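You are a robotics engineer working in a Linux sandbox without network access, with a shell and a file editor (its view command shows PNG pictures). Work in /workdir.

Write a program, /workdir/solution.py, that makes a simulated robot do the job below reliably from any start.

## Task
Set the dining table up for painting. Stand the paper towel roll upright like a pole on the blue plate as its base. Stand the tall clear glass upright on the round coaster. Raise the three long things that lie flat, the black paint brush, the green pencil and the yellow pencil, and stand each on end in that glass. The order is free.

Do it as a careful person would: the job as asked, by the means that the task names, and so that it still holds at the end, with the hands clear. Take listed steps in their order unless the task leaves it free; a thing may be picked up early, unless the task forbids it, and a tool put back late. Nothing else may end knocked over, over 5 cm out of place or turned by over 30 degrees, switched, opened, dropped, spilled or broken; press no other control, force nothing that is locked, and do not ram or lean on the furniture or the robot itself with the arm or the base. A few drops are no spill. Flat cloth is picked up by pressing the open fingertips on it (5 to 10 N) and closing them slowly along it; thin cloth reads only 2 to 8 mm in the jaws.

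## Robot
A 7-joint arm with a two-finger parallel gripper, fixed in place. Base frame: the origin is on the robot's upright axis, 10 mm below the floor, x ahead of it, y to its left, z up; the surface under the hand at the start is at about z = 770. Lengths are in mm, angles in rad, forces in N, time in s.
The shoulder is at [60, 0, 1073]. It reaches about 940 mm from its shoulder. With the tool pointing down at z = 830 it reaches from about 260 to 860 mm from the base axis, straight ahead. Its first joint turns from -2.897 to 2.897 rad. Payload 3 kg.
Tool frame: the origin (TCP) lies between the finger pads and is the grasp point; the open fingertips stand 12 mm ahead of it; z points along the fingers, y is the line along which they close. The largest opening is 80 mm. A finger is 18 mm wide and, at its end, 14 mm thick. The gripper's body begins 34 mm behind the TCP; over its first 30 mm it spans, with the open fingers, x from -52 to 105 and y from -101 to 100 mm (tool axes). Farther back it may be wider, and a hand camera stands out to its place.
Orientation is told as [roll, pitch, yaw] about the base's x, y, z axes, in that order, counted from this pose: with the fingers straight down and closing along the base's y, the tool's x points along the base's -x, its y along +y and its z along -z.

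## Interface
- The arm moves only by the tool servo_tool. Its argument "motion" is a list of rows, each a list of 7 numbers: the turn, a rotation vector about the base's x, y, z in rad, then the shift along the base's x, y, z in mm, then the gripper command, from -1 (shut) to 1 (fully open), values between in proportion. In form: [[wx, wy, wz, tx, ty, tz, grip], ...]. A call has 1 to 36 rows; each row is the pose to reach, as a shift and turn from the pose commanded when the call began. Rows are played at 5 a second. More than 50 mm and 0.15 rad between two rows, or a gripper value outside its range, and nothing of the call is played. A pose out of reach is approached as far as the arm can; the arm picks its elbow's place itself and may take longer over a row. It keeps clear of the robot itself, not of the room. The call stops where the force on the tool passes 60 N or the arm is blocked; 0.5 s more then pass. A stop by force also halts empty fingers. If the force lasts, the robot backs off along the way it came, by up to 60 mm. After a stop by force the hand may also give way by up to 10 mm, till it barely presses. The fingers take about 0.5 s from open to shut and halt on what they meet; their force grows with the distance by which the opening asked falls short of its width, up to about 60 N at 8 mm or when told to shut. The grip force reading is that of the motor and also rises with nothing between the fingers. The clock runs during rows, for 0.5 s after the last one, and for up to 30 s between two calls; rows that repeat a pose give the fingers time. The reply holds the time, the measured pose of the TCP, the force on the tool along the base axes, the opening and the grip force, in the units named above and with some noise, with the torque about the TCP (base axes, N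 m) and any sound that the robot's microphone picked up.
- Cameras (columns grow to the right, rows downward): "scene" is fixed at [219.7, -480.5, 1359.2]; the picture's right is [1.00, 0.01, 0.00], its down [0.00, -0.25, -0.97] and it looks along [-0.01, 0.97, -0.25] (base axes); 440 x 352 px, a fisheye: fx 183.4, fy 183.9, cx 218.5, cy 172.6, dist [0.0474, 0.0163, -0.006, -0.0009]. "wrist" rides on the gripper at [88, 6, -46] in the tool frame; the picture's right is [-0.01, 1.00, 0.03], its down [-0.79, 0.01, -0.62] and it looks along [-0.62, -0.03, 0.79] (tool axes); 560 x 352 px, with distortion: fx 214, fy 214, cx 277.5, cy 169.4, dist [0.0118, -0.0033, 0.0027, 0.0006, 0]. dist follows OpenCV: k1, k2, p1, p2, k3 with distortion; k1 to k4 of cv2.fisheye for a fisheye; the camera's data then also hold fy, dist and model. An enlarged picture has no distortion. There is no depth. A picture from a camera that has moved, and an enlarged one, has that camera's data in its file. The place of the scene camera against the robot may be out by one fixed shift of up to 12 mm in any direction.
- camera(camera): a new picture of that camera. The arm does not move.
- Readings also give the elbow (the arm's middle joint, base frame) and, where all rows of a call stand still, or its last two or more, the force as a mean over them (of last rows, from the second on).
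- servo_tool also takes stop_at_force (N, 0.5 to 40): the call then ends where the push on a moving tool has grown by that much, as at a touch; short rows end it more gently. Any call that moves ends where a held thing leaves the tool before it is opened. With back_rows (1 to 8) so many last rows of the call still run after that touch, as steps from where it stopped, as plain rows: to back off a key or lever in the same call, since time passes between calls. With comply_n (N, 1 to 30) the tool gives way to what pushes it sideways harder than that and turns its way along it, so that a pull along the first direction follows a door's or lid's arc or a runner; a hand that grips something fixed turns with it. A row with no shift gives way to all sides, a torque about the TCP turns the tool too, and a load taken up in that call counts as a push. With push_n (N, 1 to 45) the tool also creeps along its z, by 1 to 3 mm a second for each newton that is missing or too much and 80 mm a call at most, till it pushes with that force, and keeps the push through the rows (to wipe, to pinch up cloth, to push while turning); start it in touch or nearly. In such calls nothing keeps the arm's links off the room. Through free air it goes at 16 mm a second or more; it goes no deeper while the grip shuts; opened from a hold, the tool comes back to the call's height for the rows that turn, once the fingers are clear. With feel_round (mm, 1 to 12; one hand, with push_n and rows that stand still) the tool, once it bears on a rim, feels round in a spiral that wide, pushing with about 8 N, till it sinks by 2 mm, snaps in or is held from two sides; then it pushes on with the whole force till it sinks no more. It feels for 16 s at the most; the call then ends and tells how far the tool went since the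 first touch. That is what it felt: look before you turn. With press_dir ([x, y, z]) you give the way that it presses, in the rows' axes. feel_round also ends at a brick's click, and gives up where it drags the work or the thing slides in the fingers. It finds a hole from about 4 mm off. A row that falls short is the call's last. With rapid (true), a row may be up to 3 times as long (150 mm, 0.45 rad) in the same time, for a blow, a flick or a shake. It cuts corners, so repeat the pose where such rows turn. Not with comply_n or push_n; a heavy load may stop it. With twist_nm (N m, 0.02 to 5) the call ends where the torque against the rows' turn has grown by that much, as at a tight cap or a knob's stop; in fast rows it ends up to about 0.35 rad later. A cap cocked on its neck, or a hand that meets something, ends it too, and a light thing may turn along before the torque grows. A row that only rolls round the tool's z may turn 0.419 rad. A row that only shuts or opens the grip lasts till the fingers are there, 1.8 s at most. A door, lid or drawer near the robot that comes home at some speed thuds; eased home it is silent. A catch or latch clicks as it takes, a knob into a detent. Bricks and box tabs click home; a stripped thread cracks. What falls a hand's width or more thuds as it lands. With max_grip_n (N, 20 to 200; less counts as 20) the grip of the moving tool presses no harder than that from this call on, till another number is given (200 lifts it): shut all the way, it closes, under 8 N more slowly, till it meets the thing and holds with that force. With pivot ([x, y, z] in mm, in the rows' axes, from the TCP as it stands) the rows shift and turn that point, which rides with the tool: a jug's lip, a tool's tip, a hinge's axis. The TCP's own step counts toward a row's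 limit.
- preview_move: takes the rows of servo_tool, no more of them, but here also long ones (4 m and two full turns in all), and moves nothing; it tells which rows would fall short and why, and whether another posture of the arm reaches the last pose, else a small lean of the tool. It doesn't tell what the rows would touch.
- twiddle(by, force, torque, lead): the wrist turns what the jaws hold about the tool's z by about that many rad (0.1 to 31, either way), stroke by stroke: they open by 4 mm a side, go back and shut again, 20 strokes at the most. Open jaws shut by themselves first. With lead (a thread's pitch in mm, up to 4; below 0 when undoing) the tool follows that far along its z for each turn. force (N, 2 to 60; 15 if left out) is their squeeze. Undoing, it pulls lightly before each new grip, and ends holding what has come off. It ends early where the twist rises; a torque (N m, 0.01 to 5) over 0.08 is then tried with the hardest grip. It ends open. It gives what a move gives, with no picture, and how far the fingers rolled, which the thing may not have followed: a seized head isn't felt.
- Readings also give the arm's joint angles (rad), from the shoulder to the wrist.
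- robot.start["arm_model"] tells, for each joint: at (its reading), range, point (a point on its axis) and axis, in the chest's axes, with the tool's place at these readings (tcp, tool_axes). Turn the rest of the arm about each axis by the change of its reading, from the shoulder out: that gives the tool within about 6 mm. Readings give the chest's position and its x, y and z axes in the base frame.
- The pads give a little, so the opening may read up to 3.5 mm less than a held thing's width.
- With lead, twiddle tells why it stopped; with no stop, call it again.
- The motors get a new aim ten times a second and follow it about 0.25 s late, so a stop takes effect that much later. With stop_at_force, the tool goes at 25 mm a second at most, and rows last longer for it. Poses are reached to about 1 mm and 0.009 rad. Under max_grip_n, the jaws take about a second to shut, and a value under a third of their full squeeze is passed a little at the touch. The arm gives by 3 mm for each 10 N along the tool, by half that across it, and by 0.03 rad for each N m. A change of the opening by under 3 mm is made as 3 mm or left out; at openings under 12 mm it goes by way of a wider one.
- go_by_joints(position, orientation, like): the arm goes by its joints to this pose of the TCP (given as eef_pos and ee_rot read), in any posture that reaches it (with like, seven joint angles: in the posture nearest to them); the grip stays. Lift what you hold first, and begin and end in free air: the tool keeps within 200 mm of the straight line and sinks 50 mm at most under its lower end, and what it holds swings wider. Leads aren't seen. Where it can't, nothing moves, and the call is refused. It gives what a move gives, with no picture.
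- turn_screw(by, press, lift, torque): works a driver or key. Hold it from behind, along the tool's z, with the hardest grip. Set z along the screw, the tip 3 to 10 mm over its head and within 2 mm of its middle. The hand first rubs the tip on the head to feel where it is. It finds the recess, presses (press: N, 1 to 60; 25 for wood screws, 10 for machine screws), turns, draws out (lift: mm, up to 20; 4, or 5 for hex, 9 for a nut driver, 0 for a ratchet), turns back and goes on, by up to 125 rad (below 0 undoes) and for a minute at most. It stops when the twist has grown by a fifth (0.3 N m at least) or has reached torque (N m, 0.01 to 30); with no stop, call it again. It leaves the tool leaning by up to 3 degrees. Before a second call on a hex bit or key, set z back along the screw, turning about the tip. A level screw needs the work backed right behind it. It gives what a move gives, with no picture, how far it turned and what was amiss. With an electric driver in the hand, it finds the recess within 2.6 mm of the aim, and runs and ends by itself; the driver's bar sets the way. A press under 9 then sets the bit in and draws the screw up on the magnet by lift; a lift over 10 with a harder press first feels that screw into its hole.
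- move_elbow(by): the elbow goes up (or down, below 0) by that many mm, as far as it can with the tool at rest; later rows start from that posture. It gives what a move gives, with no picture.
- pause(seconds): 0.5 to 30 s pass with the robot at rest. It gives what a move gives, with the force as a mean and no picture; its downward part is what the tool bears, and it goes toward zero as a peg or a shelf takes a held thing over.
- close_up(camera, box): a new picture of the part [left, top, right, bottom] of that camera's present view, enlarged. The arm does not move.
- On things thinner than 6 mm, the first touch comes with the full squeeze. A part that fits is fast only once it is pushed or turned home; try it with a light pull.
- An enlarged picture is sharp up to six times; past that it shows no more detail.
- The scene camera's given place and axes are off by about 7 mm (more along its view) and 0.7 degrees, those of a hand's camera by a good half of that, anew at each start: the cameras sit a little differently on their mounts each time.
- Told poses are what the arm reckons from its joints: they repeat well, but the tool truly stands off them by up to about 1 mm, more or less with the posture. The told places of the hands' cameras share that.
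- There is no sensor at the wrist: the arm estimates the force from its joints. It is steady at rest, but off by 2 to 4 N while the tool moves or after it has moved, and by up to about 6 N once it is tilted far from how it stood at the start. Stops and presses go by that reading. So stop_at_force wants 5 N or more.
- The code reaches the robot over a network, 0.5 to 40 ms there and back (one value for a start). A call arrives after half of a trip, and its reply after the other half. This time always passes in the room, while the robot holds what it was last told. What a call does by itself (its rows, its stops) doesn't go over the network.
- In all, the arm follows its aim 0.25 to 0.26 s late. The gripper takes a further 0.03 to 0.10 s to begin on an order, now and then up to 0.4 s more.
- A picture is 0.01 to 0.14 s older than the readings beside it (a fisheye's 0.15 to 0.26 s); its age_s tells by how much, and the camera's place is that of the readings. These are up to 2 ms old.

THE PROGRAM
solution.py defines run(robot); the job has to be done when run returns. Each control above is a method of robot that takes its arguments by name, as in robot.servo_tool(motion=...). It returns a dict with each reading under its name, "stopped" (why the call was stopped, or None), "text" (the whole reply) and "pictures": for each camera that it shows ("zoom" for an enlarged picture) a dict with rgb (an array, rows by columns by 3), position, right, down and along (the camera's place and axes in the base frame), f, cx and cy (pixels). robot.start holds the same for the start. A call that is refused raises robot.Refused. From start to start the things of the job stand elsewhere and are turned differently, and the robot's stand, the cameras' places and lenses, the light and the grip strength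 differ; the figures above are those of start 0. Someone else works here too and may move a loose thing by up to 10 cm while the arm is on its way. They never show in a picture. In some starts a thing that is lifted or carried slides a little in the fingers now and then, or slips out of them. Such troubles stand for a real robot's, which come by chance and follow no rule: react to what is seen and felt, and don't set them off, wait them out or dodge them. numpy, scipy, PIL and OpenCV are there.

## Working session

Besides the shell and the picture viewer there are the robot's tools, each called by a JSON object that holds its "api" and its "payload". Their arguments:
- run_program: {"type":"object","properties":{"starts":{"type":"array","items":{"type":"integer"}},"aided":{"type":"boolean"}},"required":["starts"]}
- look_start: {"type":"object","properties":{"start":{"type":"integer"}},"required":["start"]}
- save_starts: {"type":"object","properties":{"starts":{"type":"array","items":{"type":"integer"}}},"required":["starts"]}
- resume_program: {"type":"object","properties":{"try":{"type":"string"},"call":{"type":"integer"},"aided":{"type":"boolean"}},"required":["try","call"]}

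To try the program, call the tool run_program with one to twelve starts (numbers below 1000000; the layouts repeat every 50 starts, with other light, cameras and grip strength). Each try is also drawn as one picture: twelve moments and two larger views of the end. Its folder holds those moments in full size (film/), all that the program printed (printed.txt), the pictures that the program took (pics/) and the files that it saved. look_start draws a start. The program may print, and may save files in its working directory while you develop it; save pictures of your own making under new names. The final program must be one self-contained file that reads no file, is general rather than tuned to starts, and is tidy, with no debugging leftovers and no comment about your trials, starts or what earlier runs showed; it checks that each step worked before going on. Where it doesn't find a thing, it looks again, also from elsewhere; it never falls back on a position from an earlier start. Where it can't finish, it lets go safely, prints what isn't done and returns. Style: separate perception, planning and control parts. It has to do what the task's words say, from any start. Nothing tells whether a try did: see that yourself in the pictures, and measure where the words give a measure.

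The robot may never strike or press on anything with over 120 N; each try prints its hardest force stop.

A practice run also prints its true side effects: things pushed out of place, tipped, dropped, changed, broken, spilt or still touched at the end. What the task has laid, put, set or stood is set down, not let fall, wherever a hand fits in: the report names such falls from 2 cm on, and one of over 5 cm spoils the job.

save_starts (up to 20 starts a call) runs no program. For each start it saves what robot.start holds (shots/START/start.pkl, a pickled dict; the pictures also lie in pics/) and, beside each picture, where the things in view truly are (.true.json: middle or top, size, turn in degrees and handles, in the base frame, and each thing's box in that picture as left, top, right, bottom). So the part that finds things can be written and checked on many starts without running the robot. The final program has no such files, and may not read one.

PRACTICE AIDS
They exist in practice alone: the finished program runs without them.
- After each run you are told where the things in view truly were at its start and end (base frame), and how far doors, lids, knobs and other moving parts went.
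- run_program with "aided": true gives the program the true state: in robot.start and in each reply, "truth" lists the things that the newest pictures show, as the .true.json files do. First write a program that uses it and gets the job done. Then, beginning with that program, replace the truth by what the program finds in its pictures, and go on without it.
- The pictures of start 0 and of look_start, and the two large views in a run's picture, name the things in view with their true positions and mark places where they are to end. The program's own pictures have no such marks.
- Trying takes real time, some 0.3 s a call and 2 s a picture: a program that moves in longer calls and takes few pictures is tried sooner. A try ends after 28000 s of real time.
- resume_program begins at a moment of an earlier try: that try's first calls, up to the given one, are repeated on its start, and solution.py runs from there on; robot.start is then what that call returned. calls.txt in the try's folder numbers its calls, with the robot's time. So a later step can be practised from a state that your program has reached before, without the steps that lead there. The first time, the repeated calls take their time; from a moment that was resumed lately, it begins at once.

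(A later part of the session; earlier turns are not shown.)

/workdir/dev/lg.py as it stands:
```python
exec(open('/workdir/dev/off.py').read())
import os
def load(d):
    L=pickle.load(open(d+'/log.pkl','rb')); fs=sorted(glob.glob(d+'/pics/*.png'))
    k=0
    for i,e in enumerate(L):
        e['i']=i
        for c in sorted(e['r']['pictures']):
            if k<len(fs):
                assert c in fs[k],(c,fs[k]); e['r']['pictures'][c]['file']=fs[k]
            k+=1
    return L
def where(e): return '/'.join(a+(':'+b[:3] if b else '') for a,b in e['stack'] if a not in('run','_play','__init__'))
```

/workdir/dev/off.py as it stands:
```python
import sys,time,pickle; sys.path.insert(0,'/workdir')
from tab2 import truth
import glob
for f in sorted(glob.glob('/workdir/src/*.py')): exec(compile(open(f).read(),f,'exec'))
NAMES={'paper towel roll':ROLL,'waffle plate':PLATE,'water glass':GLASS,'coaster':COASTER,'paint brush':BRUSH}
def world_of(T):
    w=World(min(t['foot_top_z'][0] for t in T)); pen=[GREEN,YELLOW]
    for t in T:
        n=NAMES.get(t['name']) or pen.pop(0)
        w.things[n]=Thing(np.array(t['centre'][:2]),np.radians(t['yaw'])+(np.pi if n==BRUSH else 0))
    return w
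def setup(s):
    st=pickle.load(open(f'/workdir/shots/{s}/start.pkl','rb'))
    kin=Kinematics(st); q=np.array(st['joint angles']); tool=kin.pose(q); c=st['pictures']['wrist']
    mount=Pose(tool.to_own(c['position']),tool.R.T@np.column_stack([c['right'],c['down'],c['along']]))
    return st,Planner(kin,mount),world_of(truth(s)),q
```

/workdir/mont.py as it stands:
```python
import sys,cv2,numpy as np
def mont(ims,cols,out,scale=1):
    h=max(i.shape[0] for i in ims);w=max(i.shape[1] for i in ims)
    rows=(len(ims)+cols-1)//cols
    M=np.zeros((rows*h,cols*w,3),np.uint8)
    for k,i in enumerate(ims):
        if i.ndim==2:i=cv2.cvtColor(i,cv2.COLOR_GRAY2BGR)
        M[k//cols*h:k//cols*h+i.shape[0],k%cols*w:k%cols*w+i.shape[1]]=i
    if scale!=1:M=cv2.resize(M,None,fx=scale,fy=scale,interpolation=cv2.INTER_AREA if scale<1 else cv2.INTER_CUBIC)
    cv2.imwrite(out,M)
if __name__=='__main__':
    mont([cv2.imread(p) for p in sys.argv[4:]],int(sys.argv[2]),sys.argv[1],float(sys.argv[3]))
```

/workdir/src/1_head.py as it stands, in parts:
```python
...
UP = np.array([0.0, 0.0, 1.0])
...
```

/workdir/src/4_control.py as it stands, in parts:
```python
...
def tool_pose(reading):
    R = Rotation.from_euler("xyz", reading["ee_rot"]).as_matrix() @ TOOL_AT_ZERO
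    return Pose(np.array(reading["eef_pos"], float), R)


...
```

```bash
cd /workdir && export OMP_NUM_THREADS=1 OPENBLAS_NUM_THREADS=1 && python3 dev/inhand.py runs/013_start{0,1,2,3,5,6,8,9,10,26} | cut -c1-210
```

```text
runs/013_start0
   59 column:tow/follow stopped in row 4: the held thing left the tool; the commande z 1074 w 44.1 {}
   59 column:tow/follow MOVED paper towel roll [ -9. -18.   1.] tilt 0 hand at 166 t 45.8
   80 column:tow/follow MOVED paper towel roll [ 0.  0. 32.] tilt 0 hand at 140 t 65.7
   81 column:tow/follow MOVED paper towel roll [-460. -166.    0.] tilt 0 hand at 140 t 71.2
   84 column:tow/touch_down/feel/follow MOVED paper towel roll [  1.   0. -17.] tilt 0 hand at 141 t 73.4
   126 stick:gre/grab:gre/follow stopped in row 4: the held thing left the tool; the commande z 835 w 0.0 {}
   212 stick:bru/locate:gla/travel/swing_to SLID paint brush [43.  1. 31.] -> [43. -1. 34.] w 50.0
runs/013_start1
   148 stick:yel/feel/follow SLID pencil [54.  0. 43.] -> [44.  0. 91.] w 5.9
   148 stick:yel/feel/follow SLID pencil [44.  0. 91.] -> [54.  0. 43.] w 5.9
   149 stick:yel/touch_down/feel/follow SLID pencil [54.  0. 43.] -> [35. -0. 87.] w 5.9
   149 stick:yel/touch_down/feel/follow SLID pencil [35. -0. 87.] -> [54.  0. 43.] w 5.9
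   150 stick:yel/follow SLID pencil [54.  0. 43.] -> [35.  0. 87.] w 5.9
   150 stick:yel/follow SLID pencil [35.  0. 87.] -> [54.  0. 43.] w 5.9
   151 stick:yel/shot SLID pencil [54.  0. 43.] -> [35.  0. 87.] w 5.9
   151 stick:yel/shot SLID pencil [35.  0. 87.] -> [54.  0. 43.] w 5.9
   165 stick:bru/grab:bru/travel/swing_to MOVED paint brush [ 67. -19.   0.] tilt 0 hand at 130 t 176.7
   167 shot MOVED paint brush [14. -4.  0.] tilt 0 hand at 146 t None
runs/013_start2
   59 column:tow/follow MOVED paper towel roll [ 0. -1. 31.] tilt 0 hand at 137 t 44.5
   60 column:tow/follow MOVED paper towel roll [ -55. -426.    1.] tilt 0 hand at 136 t 49.5
   63 column:tow/touch_down/feel/follow MOVED paper towel roll [  0.   0. -18.] tilt 0 hand at 135 t 51.8
   148 stick:yel/feel/follow SLID pencil [55.  1. 42.] -> [44.  1. 91.] w 6.5
   148 stick:yel/feel/follow SLID pencil [44.  1. 91.] -> [54.  0. 43.] w 6.5
   149 stick:yel/touch_down/feel/follow SLID pencil [54.  0. 43.] -> [34.  1. 87.] w 6.5
   149 stick:yel/touch_down/feel/follow SLID pencil [34.  1. 87.] -> [54.  1. 42.] w 6.5
   150 stick:yel/follow SLID pencil [54.  1. 42.] -> [35.  1. 87.] w 6.5
   150 stick:yel/follow SLID pencil [35.  1. 87.] -> [54.  1. 42.] w 6.5
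   151 stick:yel/shot SLID pencil [54.  1. 42.] -> [35.  1. 87.] w 6.5
   151 stick:yel/shot SLID pencil [35.  1. 87.] -> [54.  1. 42.] w 6.5
   184 stick:bru/feel/follow SLID paint brush [43. -0. 31.] -> [42. -0. 33.] w 50.0
   189 stick:bru/follow MOVED paint brush [ 0. -8. -1.] tilt 99 hand at 109 t 203.7
runs/013_start3
   58 column:tow/follow MOVED paper towel roll [ 0. -1. 32.] tilt 0 hand at 135 t 42.1
   59 column:tow/follow MOVED paper towel roll [ -21. -368.    0.] tilt 1 hand at 135 t 46.7
   62 column:tow/touch_down/feel/follow MOVED paper towel roll [  0.   0. -18.] tilt 0 hand at 136 t 48.9
   106 stick:gre/locate:gla/travel/swing_to SLID pencil [62. -0. 30.] -> [62.  1. 33.] w 6.1
   170 stick:yel/shot SLID pencil [62.  0. 31.] -> [73. -8. 52.] w 6.1
   170 stick:yel/shot SLID pencil [73. -8. 52.] -> [61.  1. 30.] w 6.1
runs/013_start5
   62 column:tow/touch_down/feel/follow SLID paper towel roll [-58. -38. 121.] -> [-58. -41. 120.] w 53.6
   66 column:tow/follow MOVED waffle plate [ 1. -8.  0.] tilt 0 hand at 343 t 54.6
   109 stick:gre/locate:gla/travel/swing_to SLID pencil [54.  0. 43.] -> [52.  1. 41.] w 6.2
   113 stick:gre/travel/swing_to SLID pencil [52.  1. 41.] -> [52.  0. 44.] w 6.2
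   143 stick:yel/locate:gla/travel/swing_to SLID pencil [54.  1. 43.] -> [52.  1. 47.] w 6.2
   146 stick:yel/travel/swing_to SLID pencil [52.  1. 47.] -> [53. -0. 49.] w 6.2
runs/013_start6
   58 column:tow/follow MOVED paper towel roll [ 1.  0. 31.] tilt 1 hand at 140 t 45.4
   59 column:tow/follow MOVED paper towel roll [-246.  107.    1.] tilt 1 hand at 140 t 48.8
   62 column:tow/touch_down/feel/follow MOVED paper towel roll [ -1.   0. -14.] tilt 1 hand at 140 t 50.5
   140 stick:yel/locate:gla/travel/swing_to the held thing left the tool; the commanded pose is now the  z 876 w 0.0 {}
   157 stick:yel/grab:yel/follow stopped in row 4: the held thing left the tool; the commande z 835 w 0.0 {}
   207 stick:bru/grab:bru/follow stopped in row 4: the held thing left the tool; the commande z 833 w 38.5 {}
   235 stick:bru/feel/follow SLID paint brush [35.  0. 39.] -> [38. -1. 41.] w 50.2
runs/013_start8
   148 stick:yel/feel/follow SLID pencil [55. -0. 43.] -> [44.  1. 90.] w 6.0
   148 stick:yel/feel/follow SLID pencil [44.  1. 90.] -> [54. -0. 43.] w 6.0
   149 stick:yel/touch_down/feel/follow SLID pencil [54. -0. 43.] -> [35. -0. 86.] w 6.0
   149 stick:yel/touch_down/feel/follow SLID pencil [35. -0. 86.] -> [54.  0. 44.] w 6.0
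   150 stick:yel/follow SLID pencil [54.  0. 44.] -> [35. -0. 86.] w 6.0
   150 stick:yel/follow SLID pencil [35. -0. 86.] -> [54.  0. 44.] w 6.0
   151 stick:yel/shot SLID pencil [54.  0. 44.] -> [35. -0. 86.] w 6.0
   151 stick:yel/shot SLID pencil [35. -0. 86.] -> [54.  0. 44.] w 6.0
runs/013_start9
runs/013_start10
   56 free:bru/grab:bru/follow MOVED paint brush [  0. -11.   2.] tilt 1 hand at 76 t 43.7
   57 free:bru/travel/swing_to the held thing left the tool; the commanded pose is now the  z 843 w 1.5 {}
runs/013_start26
   104 column:gla/follow SLID water glass [-24.  -0.  50.] -> [-22.   0.  68.] w 69.4
   104 column:gla/follow MOVED coaster [-63. -53.   0.] tilt 0 hand at 160 t 99.9
   107 column:gla/follow MOVED coaster [-212.  -18. -728.] tilt 2 hand at 891 t 102.4
   133 stick:gre/travel/swing_to SLID pencil [67. -0. 17.] -> [67.  0. 19.] w 6.6
   174 stick:yel/shot SLID pencil [62.  0. 31.] -> [63. -5. 52.] w 6.0
   174 stick:yel/shot SLID pencil [63. -5. 52.] -> [62.  0. 32.] w 6.0
   208 stick:bru/feel/follow SLID paint brush [42. -1. 31.] -> [41. -0. 33.] w 50.1
   214 stick:bru/open_to MOVED paint brush [ 4. -1. -7.] tilt 94 hand at 59 t 240.5
```

```bash
cd /workdir && for s in 5 26 8 3; do echo == $s; cut -c1-150 runs/013_start$s/dbg.txt; done
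```

```text
== 5
towel roll width 56.7 0.52
touch 7.7999999999999545
towel roll off 13.0 7
glass width 68.2 0.3
touch 0.1285714285714903
glass off 1.0 0
green pencil touch 1.254179409877679 0.5
width 6.5
green pencil met False touch -1.0787384510584843 stopped in row 6: the force on the tool changed by as much as was asked; the commanded pose now lies 
    green pencil [-24.   0.  95.] 86
yellow pencil touch 0.8541794098777018 0.5
width 6.5
yellow pencil met False touch 0.8999269594708039 stopped in row 5: the force on the tool changed by as much as was asked; the commanded pose now lies 
    green pencil [-24.   0.  95.] 86
    yellow pencil [20.  0. 94.] 100
brush touch 0.9541794098776109 0.5
width 50.2
brush met False touch -0.0508176106098972 stopped in row 6: the force on the tool changed by as much as was asked; the commanded pose now lies on the 
    green pencil [-25.   1.  95.] 85
    yellow pencil [20.  0. 94.] 100
    brush [ -3.  -1. 119.] 90
== 26
shift brush
brush touch 0.7541794098776791 0.5
width 25.0
towel roll width 55.7 0.15
touch 1.2857142857142208
towel roll off 0.0 1
glass width 69.4 0.45
base moved
touch 9.0
glass off 8.94427190999916 0
green pencil touch 1.4614492668422372 0.1
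width 6.7
green pencil met False touch -0.4530172153796457 stopped in row 5: the force on the tool changed by as much as was asked; the commanded pose now lies 
    green pencil [ 3.  6. 89.] 82
yellow pencil touch 0.9762802705406557 0.3
width 6.3
yellow pencil met False touch -0.5826691087618201 stopped in row 6: the force on the tool changed by as much as was asked; the commanded pose now lies
    green pencil [-1. 10. 89.] 83
    yellow pencil [24. -1. 94.] 96
brush touch 0.8541794098777018 0.5
width 50.2
brush met False touch 5.9038958722245525 stopped in row 3: the force on the tool changed by as much as was asked; the commanded pose now lies on the r
    green pencil [10.  5. 89.] 74
    yellow pencil [24. -1. 94.] 96
    brush [  2.  -1. 119.] 94
== 8
towel roll width 59.5 0.3
touch 0.4714285714287598
towel roll off 2.23606797749979 1
glass width 71.2 0.6
touch -0.10000000000002274
glass off 0.0 0
green pencil touch 0.3541794098777018 0.5
width 6.5
green pencil met False touch -0.5290946012432869 stopped in row 5: the force on the tool changed by as much as was asked; the commanded pose now lies 
    green pencil [-24.  -1.  95.] 85
yellow pencil touch 0.3541794098777018 0.5
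width 6.0
yellow pencil met False touch 0.536887692273126 stopped in row 5: the force on the tool changed by as much as was asked; the commanded pose now lies o
    green pencil [ 7.  5. 90.] 111
    yellow pencil [-7. -5. 90.] 69
brush touch 0.6614492668422827 0.1
width 50.2
brush met True touch 5.156918369803975 stopped in row 3: the force on the tool changed by as much as was asked; the commanded pose now lies on the row
    green pencil [15. -3. 90.] 103
    yellow pencil [-12. -17.  94.] 91
    brush [ -2.   1. 119.] 90
== 3
towel roll width 55.0 0.15
touch 0.7857142857142208
towel roll off 1.4142135623730951 1
glass width 68.2 0.3
touch -0.17142857142857792
glass off 0.0 0
green pencil touch -0.12371972945936704 0.3
width 6.4
green pencil met False touch 0.3102755067468479 stopped in row 5: the force on the tool changed by as much as was asked; the commanded pose now lies o
    green pencil [ 6.  9. 89.] 110
yellow pencil touch -0.1458205901222982 0.5
width 0.0
yellow pencil TROUBLE lift stopped None
{'name': 'pencil', 'centre': [420.0, 200.0, 765.0], 'size': [172.0, 8.0, 8.0], 'yaw': 21.0, 'tilt': 54, 'foot_top_z': [760.0, 771.0]}
yellow pencil touch -0.22371972945938978 0.3
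width 6.1
yellow pencil met False touch 9.293813581798986 stopped in row 4: the force on the tool changed by as much as was asked; the commanded pose now lies o
    green pencil [ 6.  5. 89.] 104
    yellow pencil [ -5. -13.  91.] 75
brush touch -0.13855073315767186 0.1
width 50.2
brush met False touch 0.34759289795943005 stopped in row 6: the force on the tool changed by as much as was asked; the commanded pose now lies on the 
    green pencil [17.  4. 92.] 98
    yellow pencil [-11. -18.  92.] 78
    brush [ -2.  -1. 119.] 90
```

```bash
cd /workdir && export OMP_NUM_THREADS=1 OPENBLAS_NUM_THREADS=1 && cat > dev/show.py <<'E'
exec(open('/workdir/dev/lg.py').read())
L=load(sys.argv[1]); a,b=int(sys.argv[2]),int(sys.argv[3]); names=sys.argv[4:]
for e in L[a:b+1]:
    r=e['r']; o=[e['i'],where(e)[-28:]]
    if 'eef_pos' in r: o+=['t%.1f'%r['clock'],np.round(r['eef_pos']),'F',np.round(r['contact_force'],1),'w',r['gripper_width'],(r['stopped'] or '')[:32]]
    for c in r['pictures'].values(): o.append(os.path.basename(c.get('file','?')))
    for t in r.get('truth',[]):
        if any(n in t['name'] for n in names): o+=[t['name'][:7],[int(x) for x in t['centre']],t['tilt'],int(t['foot_top_z'][0])]
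    print(*o)
E
python3 dev/show.py runs/013_start5 53 69 roll plate; echo; python3 dev/show.py runs/013_start26 99 106 glass coas; echo;  python3 dev/show.py runs/013_start0 55 63 roll; python3 dev/show.py runs/013_start9 58 66 roll plate
```

```text
53 column:tow/shot 059_wrist.png paper t [943, 48, 901] 0 761 waffle  [655, -207, 774] 0 761
54 column:tow/follow t36.9 [ 919.    6. 1071.] F [ 1.4 -0.4  1.5] w 76.0  paper t [943, 48, 901] 0 761 waffle  [655, -207, 774] 0 761
55 column:tow/feel/follow t39.4 [ 919.    5. 1033.] F [ 3.4 -1.4  3.1] w 76.0  paper t [943, 48, 901] 0 761 waffle  [655, -207, 774] 0 761
56 column:tow/grip t41.6 [ 919.    8. 1034.] F [2.5 0.  3.6] w 56.7  paper t [946, 39, 901] 4 754 waffle  [655, -207, 774] 0 761
57 column:tow/shot 064_wrist.png paper t [946, 39, 901] 4 754 waffle  [655, -207, 774] 0 761
58 column:tow/follow t43.2 [ 918.    6. 1064.] F [ 1.5 -0.2 -2.1] w 55.5  paper t [946, 35, 931] 5 783 waffle  [655, -207, 774] 0 761
59 column:tow/follow t48.2 [ 613. -231. 1065.] F [ 0.7  0.9 -2.2] w 53.6  paper t [653, -219, 932] 4 785 waffle  [655, -207, 774] 0 761
60 column:tow/shot 068_wrist.png paper t [653, -219, 932] 4 785 waffle  [655, -207, 774] 0 761
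61 column:tow 069_scene.png paper t [653, -219, 932] 4 785 waffle  [655, -207, 774] 0 761
62 n:tow/touch_down/feel/follow t49.9 [ 613. -232. 1054.] F [ 0.1  0.  -2.5] w 53.6 stopped in row 6: the force on t paper t [653, -219, 921] 4 774 waffle  [655, -208, 774] 0 761
63 column:tow/touch_down/follow t50.6 [ 613. -232. 1056.] F [ 0.5 -0.6 -3.2] w 53.6  paper t [653, -219, 924] 4 776 waffle  [655, -208, 774] 0 761
64 n:tow/touch_down/feel/follow t51.9 [ 613. -231. 1053.] F [ 1.1  0.3 -2.4] w 53.6 stopped in row 4: the force on t paper t [653, -218, 921] 4 773 waffle  [655, -209, 774] 0 761
65 column:tow/open_to t53.1 [ 613. -231. 1053.] F [ 1.4  1.  -0.4] w 75.6  paper t [656, -217, 917] 6 766 waffle  [656, -216, 774] 0 761
66 column:tow/follow t54.6 [ 613. -231. 1114.] F [ 0.8 -0.9  0.4] w 75.6  paper t [655, -220, 914] 7 762 waffle  [657, -224, 774] 0 761
67 column:tow/shot 076_wrist.png paper t [655, -220, 914] 7 762 waffle  [657, -224, 774] 0 761
68 w/locate:tow/travel/swing_to t56.2 [ 657. -179. 1172.] F [ 1.7 -0.4  1.6] w 75.6  paper t [655, -220, 914] 7 762 waffle  [657, -224, 774] 0 761
69 column:tow/locate:tow/shot 078_wrist.png paper t [655, -220, 914] 7 762 waffle  [657, -224, 774] 0 761

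99 column:gla/follow t89.7 [724. 550. 934.] F [ 1.9 -1.6  0. ] w 80.0  water g [724, 550, 839] 0 768 coaster [418, 223, 772] 0 768
100 column:gla/feel/follow t92.2 [724. 550. 894.] F [-0.6  0.1 -1.2] w 80.0  water g [724, 550, 839] 0 768 coaster [418, 223, 772] 0 768
101 column:gla/grip t93.5 [724. 550. 894.] F [-1.  -0.6 -1.5] w 69.4  water g [724, 550, 839] 0 768 coaster [418, 223, 772] 0 768
102 column:gla/shot 117_wrist.png water g [724, 550, 839] 0 768 coaster [418, 223, 772] 0 768
103 column:gla/follow t94.6 [724. 550. 909.] F [-0.8 -0.1 -4.1] w 69.4  water g [724, 550, 853] 0 783 coaster [418, 223, 772] 0 768
104 column:gla/follow t99.9 [417. 223. 910.] F [2.3 1.7 3.4] w 69.4  water g [420, 213, 839] 0 768 coaster [355, 170, 772] 0 768
105 column:gla/shot 121_wrist.png water g [420, 213, 839] 0 768 coaster [355, 170, 772] 0 768
106 column:gla 122_scene.png water g [420, 213, 839] 0 768 coaster [355, 170, 772] 0 768

55 column:tow/follow t40.2 [ 896. -161. 1081.] F [0.6 0.1 0.2] w 76.0  paper t [930, -127, 909] 0 770
56 column:tow/feel/follow t42.8 [ 896. -161. 1040.] F [ 0.2 -1.   1.7] w 76.0  paper t [930, -127, 909] 0 770
57 column:tow/grip t44.3 [ 896. -161. 1040.] F [ 0.3 -1.2  1.1] w 57.2  paper t [931, -129, 909] 0 770
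58 column:tow/shot 065_wrist.png paper t [931, -129, 909] 0 770
59 column:tow/follow t45.8 [ 896. -161. 1074.] F [-0.3 -1.4 -0.1] w 44.1 stopped in row 4: the held thing paper t [922, -147, 910] 0 770
60 shot 067_wrist.png paper t [922, -148, 911] 1 769
61 open_to t46.9 [ 896. -161. 1074.] F [-0.2 -1.3  0.8] w 80.0  paper t [921, -146, 909] 0 770
62 follow t47.8 [ 896. -161. 1134.] F [-0.7 -0.5  0.4] w 80.0  paper t [921, -146, 909] 0 770
63 shot 071_wrist.png paper t [921, -146, 909] 0 770
58 column:tow/follow t45.3 [ 533. -308. 1062.] F [-0.7 -0.2 -4.2] w 52.8  paper t [581, -322, 936] 1 795 waffle  [580, -320, 777] 0 764
59 column:tow/shot 066_wrist.png paper t [581, -322, 936] 1 795 waffle  [580, -320, 777] 0 764
60 column:tow 067_scene.png paper t [581, -322, 936] 1 795 waffle  [580, -320, 777] 0 764
61 n:tow/touch_down/feel/follow t47.5 [ 533. -308. 1043.] F [-0.5 -0.3 -0.5] w 52.8 stopped in row 8: the force on t paper t [582, -322, 918] 1 777 waffle  [580, -321, 777] 0 764
62 column:tow/open_to t48.6 [ 533. -308. 1043.] F [-1.4 -1.5  0.3] w 75.9  paper t [581, -323, 917] 4 771 waffle  [581, -325, 777] 0 764
63 column:tow/follow t50.1 [ 533. -308. 1103.] F [-1.4 -0.5 -0.7] w 75.9  paper t [581, -322, 917] 4 771 waffle  [581, -325, 777] 0 764
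64 column:tow/shot 071_wrist.png paper t [581, -322, 917] 4 771 waffle  [581, -325, 777] 0 764
65 w/locate:tow/travel/swing_to t51.6 [ 604. -300. 1169.] F [-2.2 -1.   0.5] w 75.9  paper t [581, -322, 917] 4 771 waffle  [581, -325, 777] 0 764
66 column:tow/locate:tow/shot 074_wrist.png paper t [581, -322, 917] 4 771 waffle  [581, -325, 777] 0 764
```

```bash
cd /workdir && export OMP_NUM_THREADS=1 OPENBLAS_NUM_THREADS=1 && cat > /tmp/r.py <<'E'
exec(open('/workdir/dev/lg.py').read())
for d in sorted(glob.glob('runs/013_*')+glob.glob('runs/011_*')):
    L=load(d); print(d); last=None
    for e in L:
        r=e['r']
        if 'column:tow' in where(e) and 'eef_pos' in r and 'travel' not in where(e):
            P=tool_pose(r); t=[t for t in r['truth'] if 'roll' in t['name']]
            if not t: continue
            t=t[0]; y=P.R[:,1]; x=np.cross(UP,y); c=np.array(t['centre'])-P.p
            o=(round(r['gripper_width']),round(c@x),round(c@y),t['tilt'],round((t['yaw']-np.degrees(np.arctan2(y[1],y[0])))%45))
            if last is None: print('  hand tilt %.2f'%np.arccos(-P.R[2,2]),end=' ')
            if o!=last: print(e['stack'][-2][0][:4],o,end=' ')
            last=o
    print()
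E
python3 /tmp/r.py; python3 mont.py v/a.png 3 1 runs/013_start5/pics/0{59,64,68,76,78}_wrist.png runs/013_start5/pics/079_zoom.png runs/013_start9/pics/0{57,62,66}_wrist.png
```

```text
runs/011_start26
  hand tilt 0.70 open (76, 64, 3, 0, 24) foll (76, 0, 48, 0, 24) grip (55, 2, 48, 0, 25) foll (55, 2, 47, 0, 25) foll (55, 3, 48, 0, 25) foll (55, 1, 48, 1, 24) open (76, 1, 48, 1, 25) foll (76, 0, 48, 1, 25) 
runs/011_start36
  hand tilt 0.70 open (76, 71, -12, 0, 14) foll (76, 0, -48, 0, 14) grip (55, 1, -47, 0, 15) foll (55, 1, -46, 0, 15) foll (55, 1, -47, 0, 14) open (76, 1, -46, 1, 17) foll (76, 2, -45, 1, 18) 
runs/013_start0
  hand tilt 0.70 open (76, 64, -1, 0, 7) foll (76, 0, -48, 0, 22) grip (57, 2, -47, 0, 21) foll (44, 9, -29, 0, 25) open (76, 64, -1, 0, 10) foll (76, 0, -48, 0, 25) foll (76, -1, -47, 0, 25) grip (54, 3, -45, 0, 30) foll (52, 3, -46, 0, 30) foll (52, 2, -47, 0, 30) foll (52, 1, -47, 0, 30) open (76, 2, -46, 0, 30) 
runs/013_start1
  hand tilt 0.45 open (76, 55, 5, 0, 23) foll (76, 0, 48, 0, 38) grip (53, 0, 49, 0, 38) foll (53, 1, 49, 0, 38) foll (53, 0, 49, 0, 38) open (76, 0, 48, 1, 41) foll (76, 0, 46, 1, 41) 
runs/013_start10

runs/013_start2
  hand tilt 0.45 open (76, 59, 5, 0, 19) foll (76, 0, -48, 0, 19) grip (53, 2, -47, 0, 18) foll (52, 2, -48, 0, 18) foll (52, 2, -47, 0, 18) open (76, 1, -48, 0, 18) foll (76, 1, -46, 1, 18) 
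runs/013_start26
  hand tilt 0.70 open (76, 65, 3, 0, 9) foll (76, 1, -48, 0, 24) foll (76, 0, -48, 0, 24) grip (56, 2, -49, 0, 22) foll (55, 4, -48, 0, 22) foll (55, 3, -49, 0, 22) foll (55, 2, -49, 0, 22) foll (55, 1, -49, 1, 22) open (76, 1, -48, 1, 22) foll (76, 0, -49, 1, 22) 
runs/013_start3
  hand tilt 0.45 open (76, 34, 0, 0, 5) foll (76, 0, -49, 0, 20) grip (55, 0, -49, 0, 19) foll (52, 1, -49, 0, 19) foll (52, 1, -49, 1, 19) foll (52, 1, -49, 0, 19) open (76, 0, -49, 1, 20) foll (76, 1, -48, 1, 20) 
runs/013_start5
  hand tilt 0.70 open (76, 69, 1, 0, 24) foll (76, 0, -49, 0, 24) foll (76, 0, -48, 0, 24) grip (57, 8, -38, 4, 23) foll (56, 9, -39, 5, 22) foll (54, 9, -40, 4, 20) foll (54, 9, -41, 4, 20) foll (54, 9, -40, 4, 20) open (76, 9, -44, 6, 19) foll (76, 12, -42, 7, 19) 
runs/013_start6
  hand tilt 0.70 open (76, 70, 8, 0, 33) foll (76, 0, -49, 0, 33) grip (53, 3, -47, 0, 30) foll (52, 3, -47, 1, 30) foll (52, 4, -47, 1, 30) foll (52, 5, -47, 1, 30) foll (52, 4, -47, 1, 30) open (76, 1, -48, 1, 33) foll (76, 0, -49, 1, 32) 
runs/013_start8
  hand tilt 0.45 open (76, 40, 12, 0, 4) foll (76, 0, -48, 0, 19) grip (60, 0, -49, 0, 19) foll (59, 0, -48, 0, 19) foll (59, 0, -49, 0, 19) foll (59, -1, -49, 0, 19) open (76, 1, -49, 1, 25) foll (76, 2, -49, 1, 25) 
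runs/013_start9
  hand tilt 0.70 open (76, 58, 8, 0, 16) foll (76, 0, -49, 0, 31) grip (55, 1, -50, 0, 30) foll (53, 1, -51, 1, 30) foll (53, 2, -50, 1, 30) foll (53, 1, -51, 1, 30) open (76, 2, -50, 4, 32) foll (76, 2, -51, 4, 32) 
```

View /workdir/v/a.png

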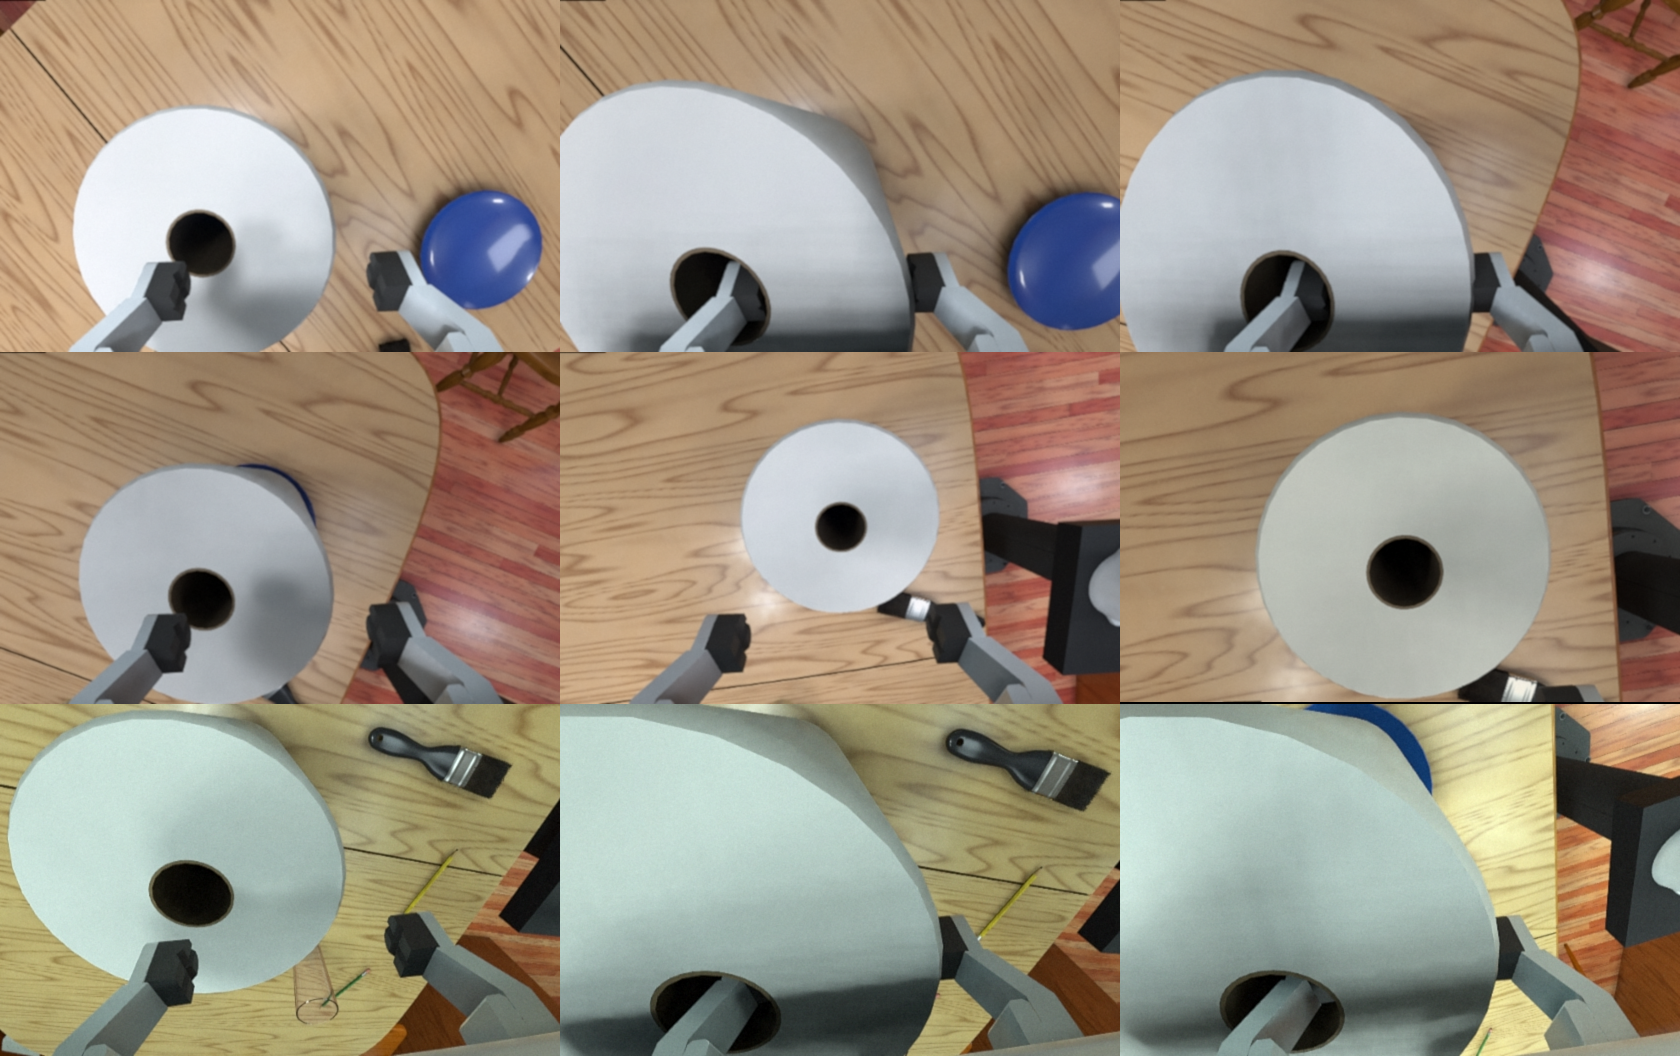

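```bash
cd /workdir && ls runs/013_start5/film | tail -4; cat > /tmp/r2.py <<'E'
exec(open('/workdir/dev/lg.py').read())
from mont import mont
ims=[]
for d,lo,hi in (('runs/013_start5',70,200),('runs/013_start9',70,200),('runs/013_start0',2,50),('runs/013_start3',70,200),('runs/013_start1',2,50),('runs/013_start6',70,200)):
    best=[]
    for e in load(d)[lo:hi]:
        for k,c in e['r']['pictures'].items():
            t=[t for t in e['r']['truth'] if 'roll' in t['name']]
            if k=='scene' or not t: continue
            f=np.array(t[0]['centre'])-120*UP; v=f-c['position']; z=v@c['along']
            if z<50: continue
            u=c['cx']+c['f']*(v@c['right'])/z; w=c['cy']+c['f']*(v@c['down'])/z
            if 60<u<500 and 50<w<240: best.append((c['f']/z*(np.hypot(*v[:2])/np.linalg.norm(v))**3,c['file'],u,w,c['f']/z))
    _,f,u,w,s=max(best); im=cv2.imread(f); k=1.6/s; print(f,s)
    ims.append(cv2.warpAffine(im,np.array([[k,0,250-k*u],[0,k,200-k*w]]),(500,400),flags=cv2.INTER_CUBIC))
mont(ims,3,'v/a.png')
E
python3 /tmp/r2.py
```

```text
08_132s.png
09_157s.png
10_185s.png
11_210s.png
runs/013_start5/pics/079_zoom.png 0.8789009397837613Traceback (most recent call last):
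  File "/tmp/r2.py", line 14, in <module>
    _,f,u,w,s=max(best); im=cv2.imread(f); k=1.6/s; print(f,s)
              ~~~^^^^^^
ValueError: max() iterable argument is empty
```

View /workdir/v/a.png

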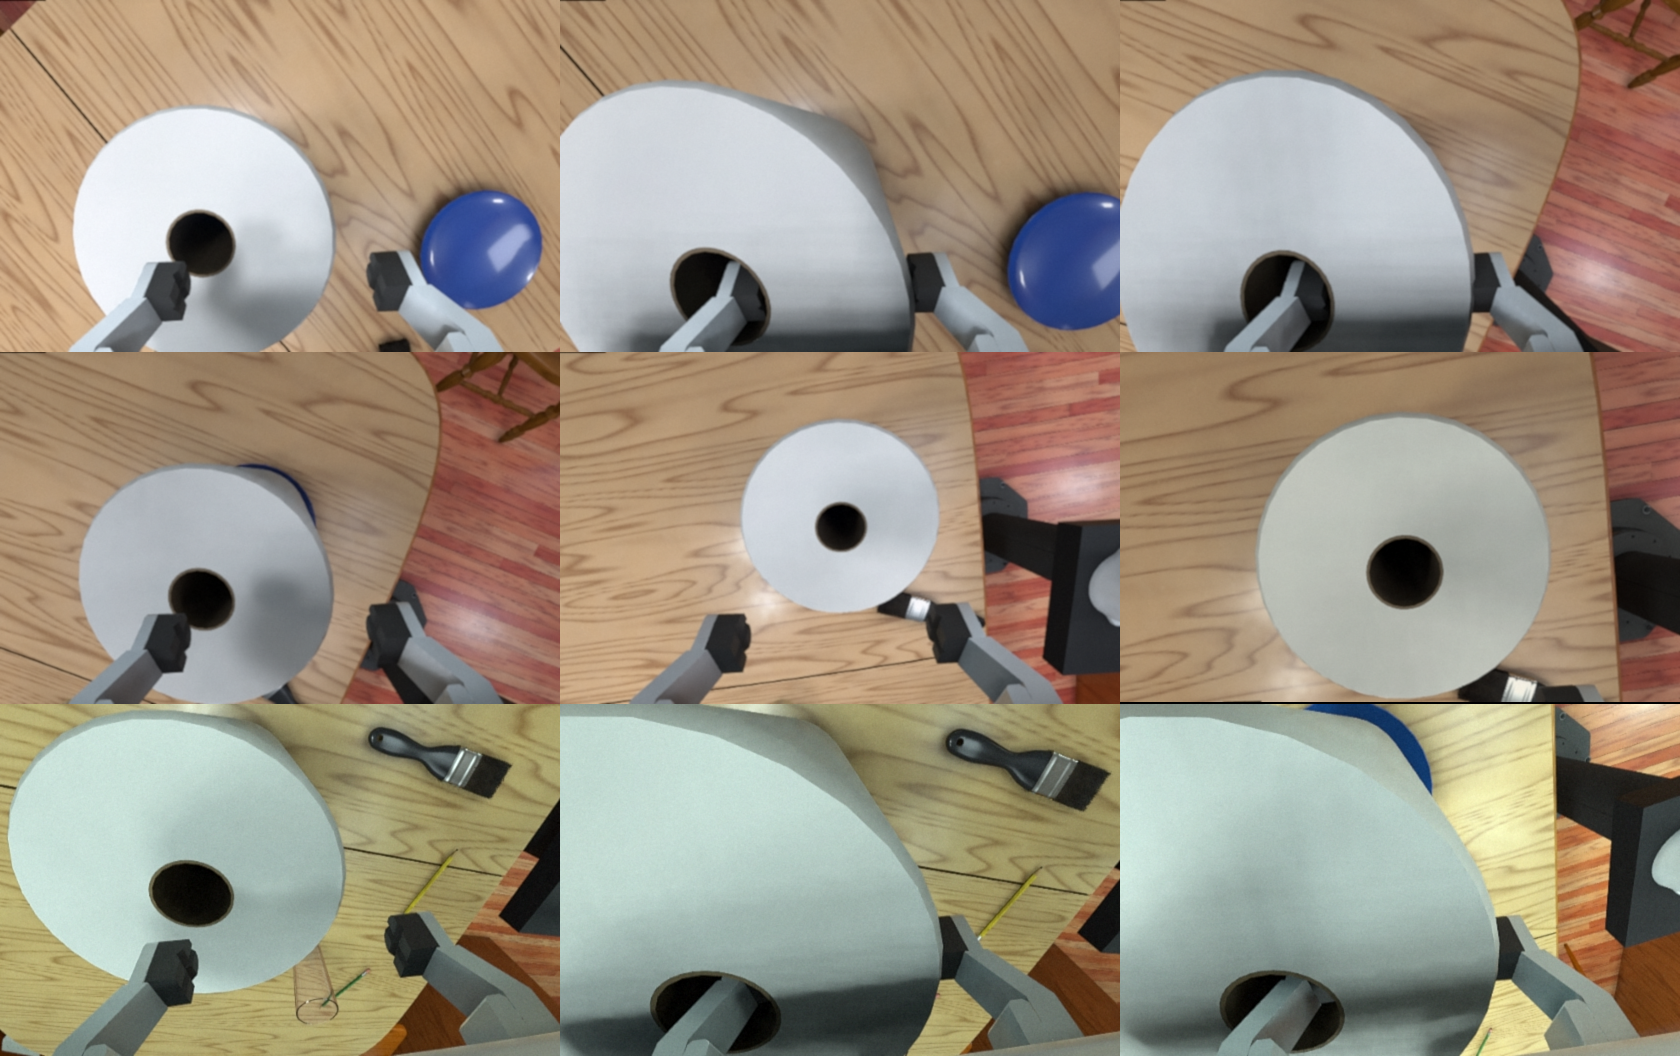

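```bash
cd /workdir && sed -i "s/    _,f,u,w,s=max(best)/    if not best: continue\n    _,f,u,w,s=max(best)/; s/(500,400)/(400,300)/; s/250-k/200-k/; s/200-k\*w/150-k*w/; s/k=1.6/k=1.3/; s/'runs\/013_start5',70,200/'runs\/013_start8',70,200/" /tmp/r2.py && python3 /tmp/r2.py
```

```text
runs/013_start8/pics/223_wrist.png 0.5604942057798377
runs/013_start0/pics/026_zoom.png 0.660207984778568
runs/013_start3/pics/201_wrist.png 0.7686062202838392
runs/013_start1/pics/012_zoom.png 0.8720493337751233
runs/013_start6/pics/079_zoom.png 0.8749616392195996
```

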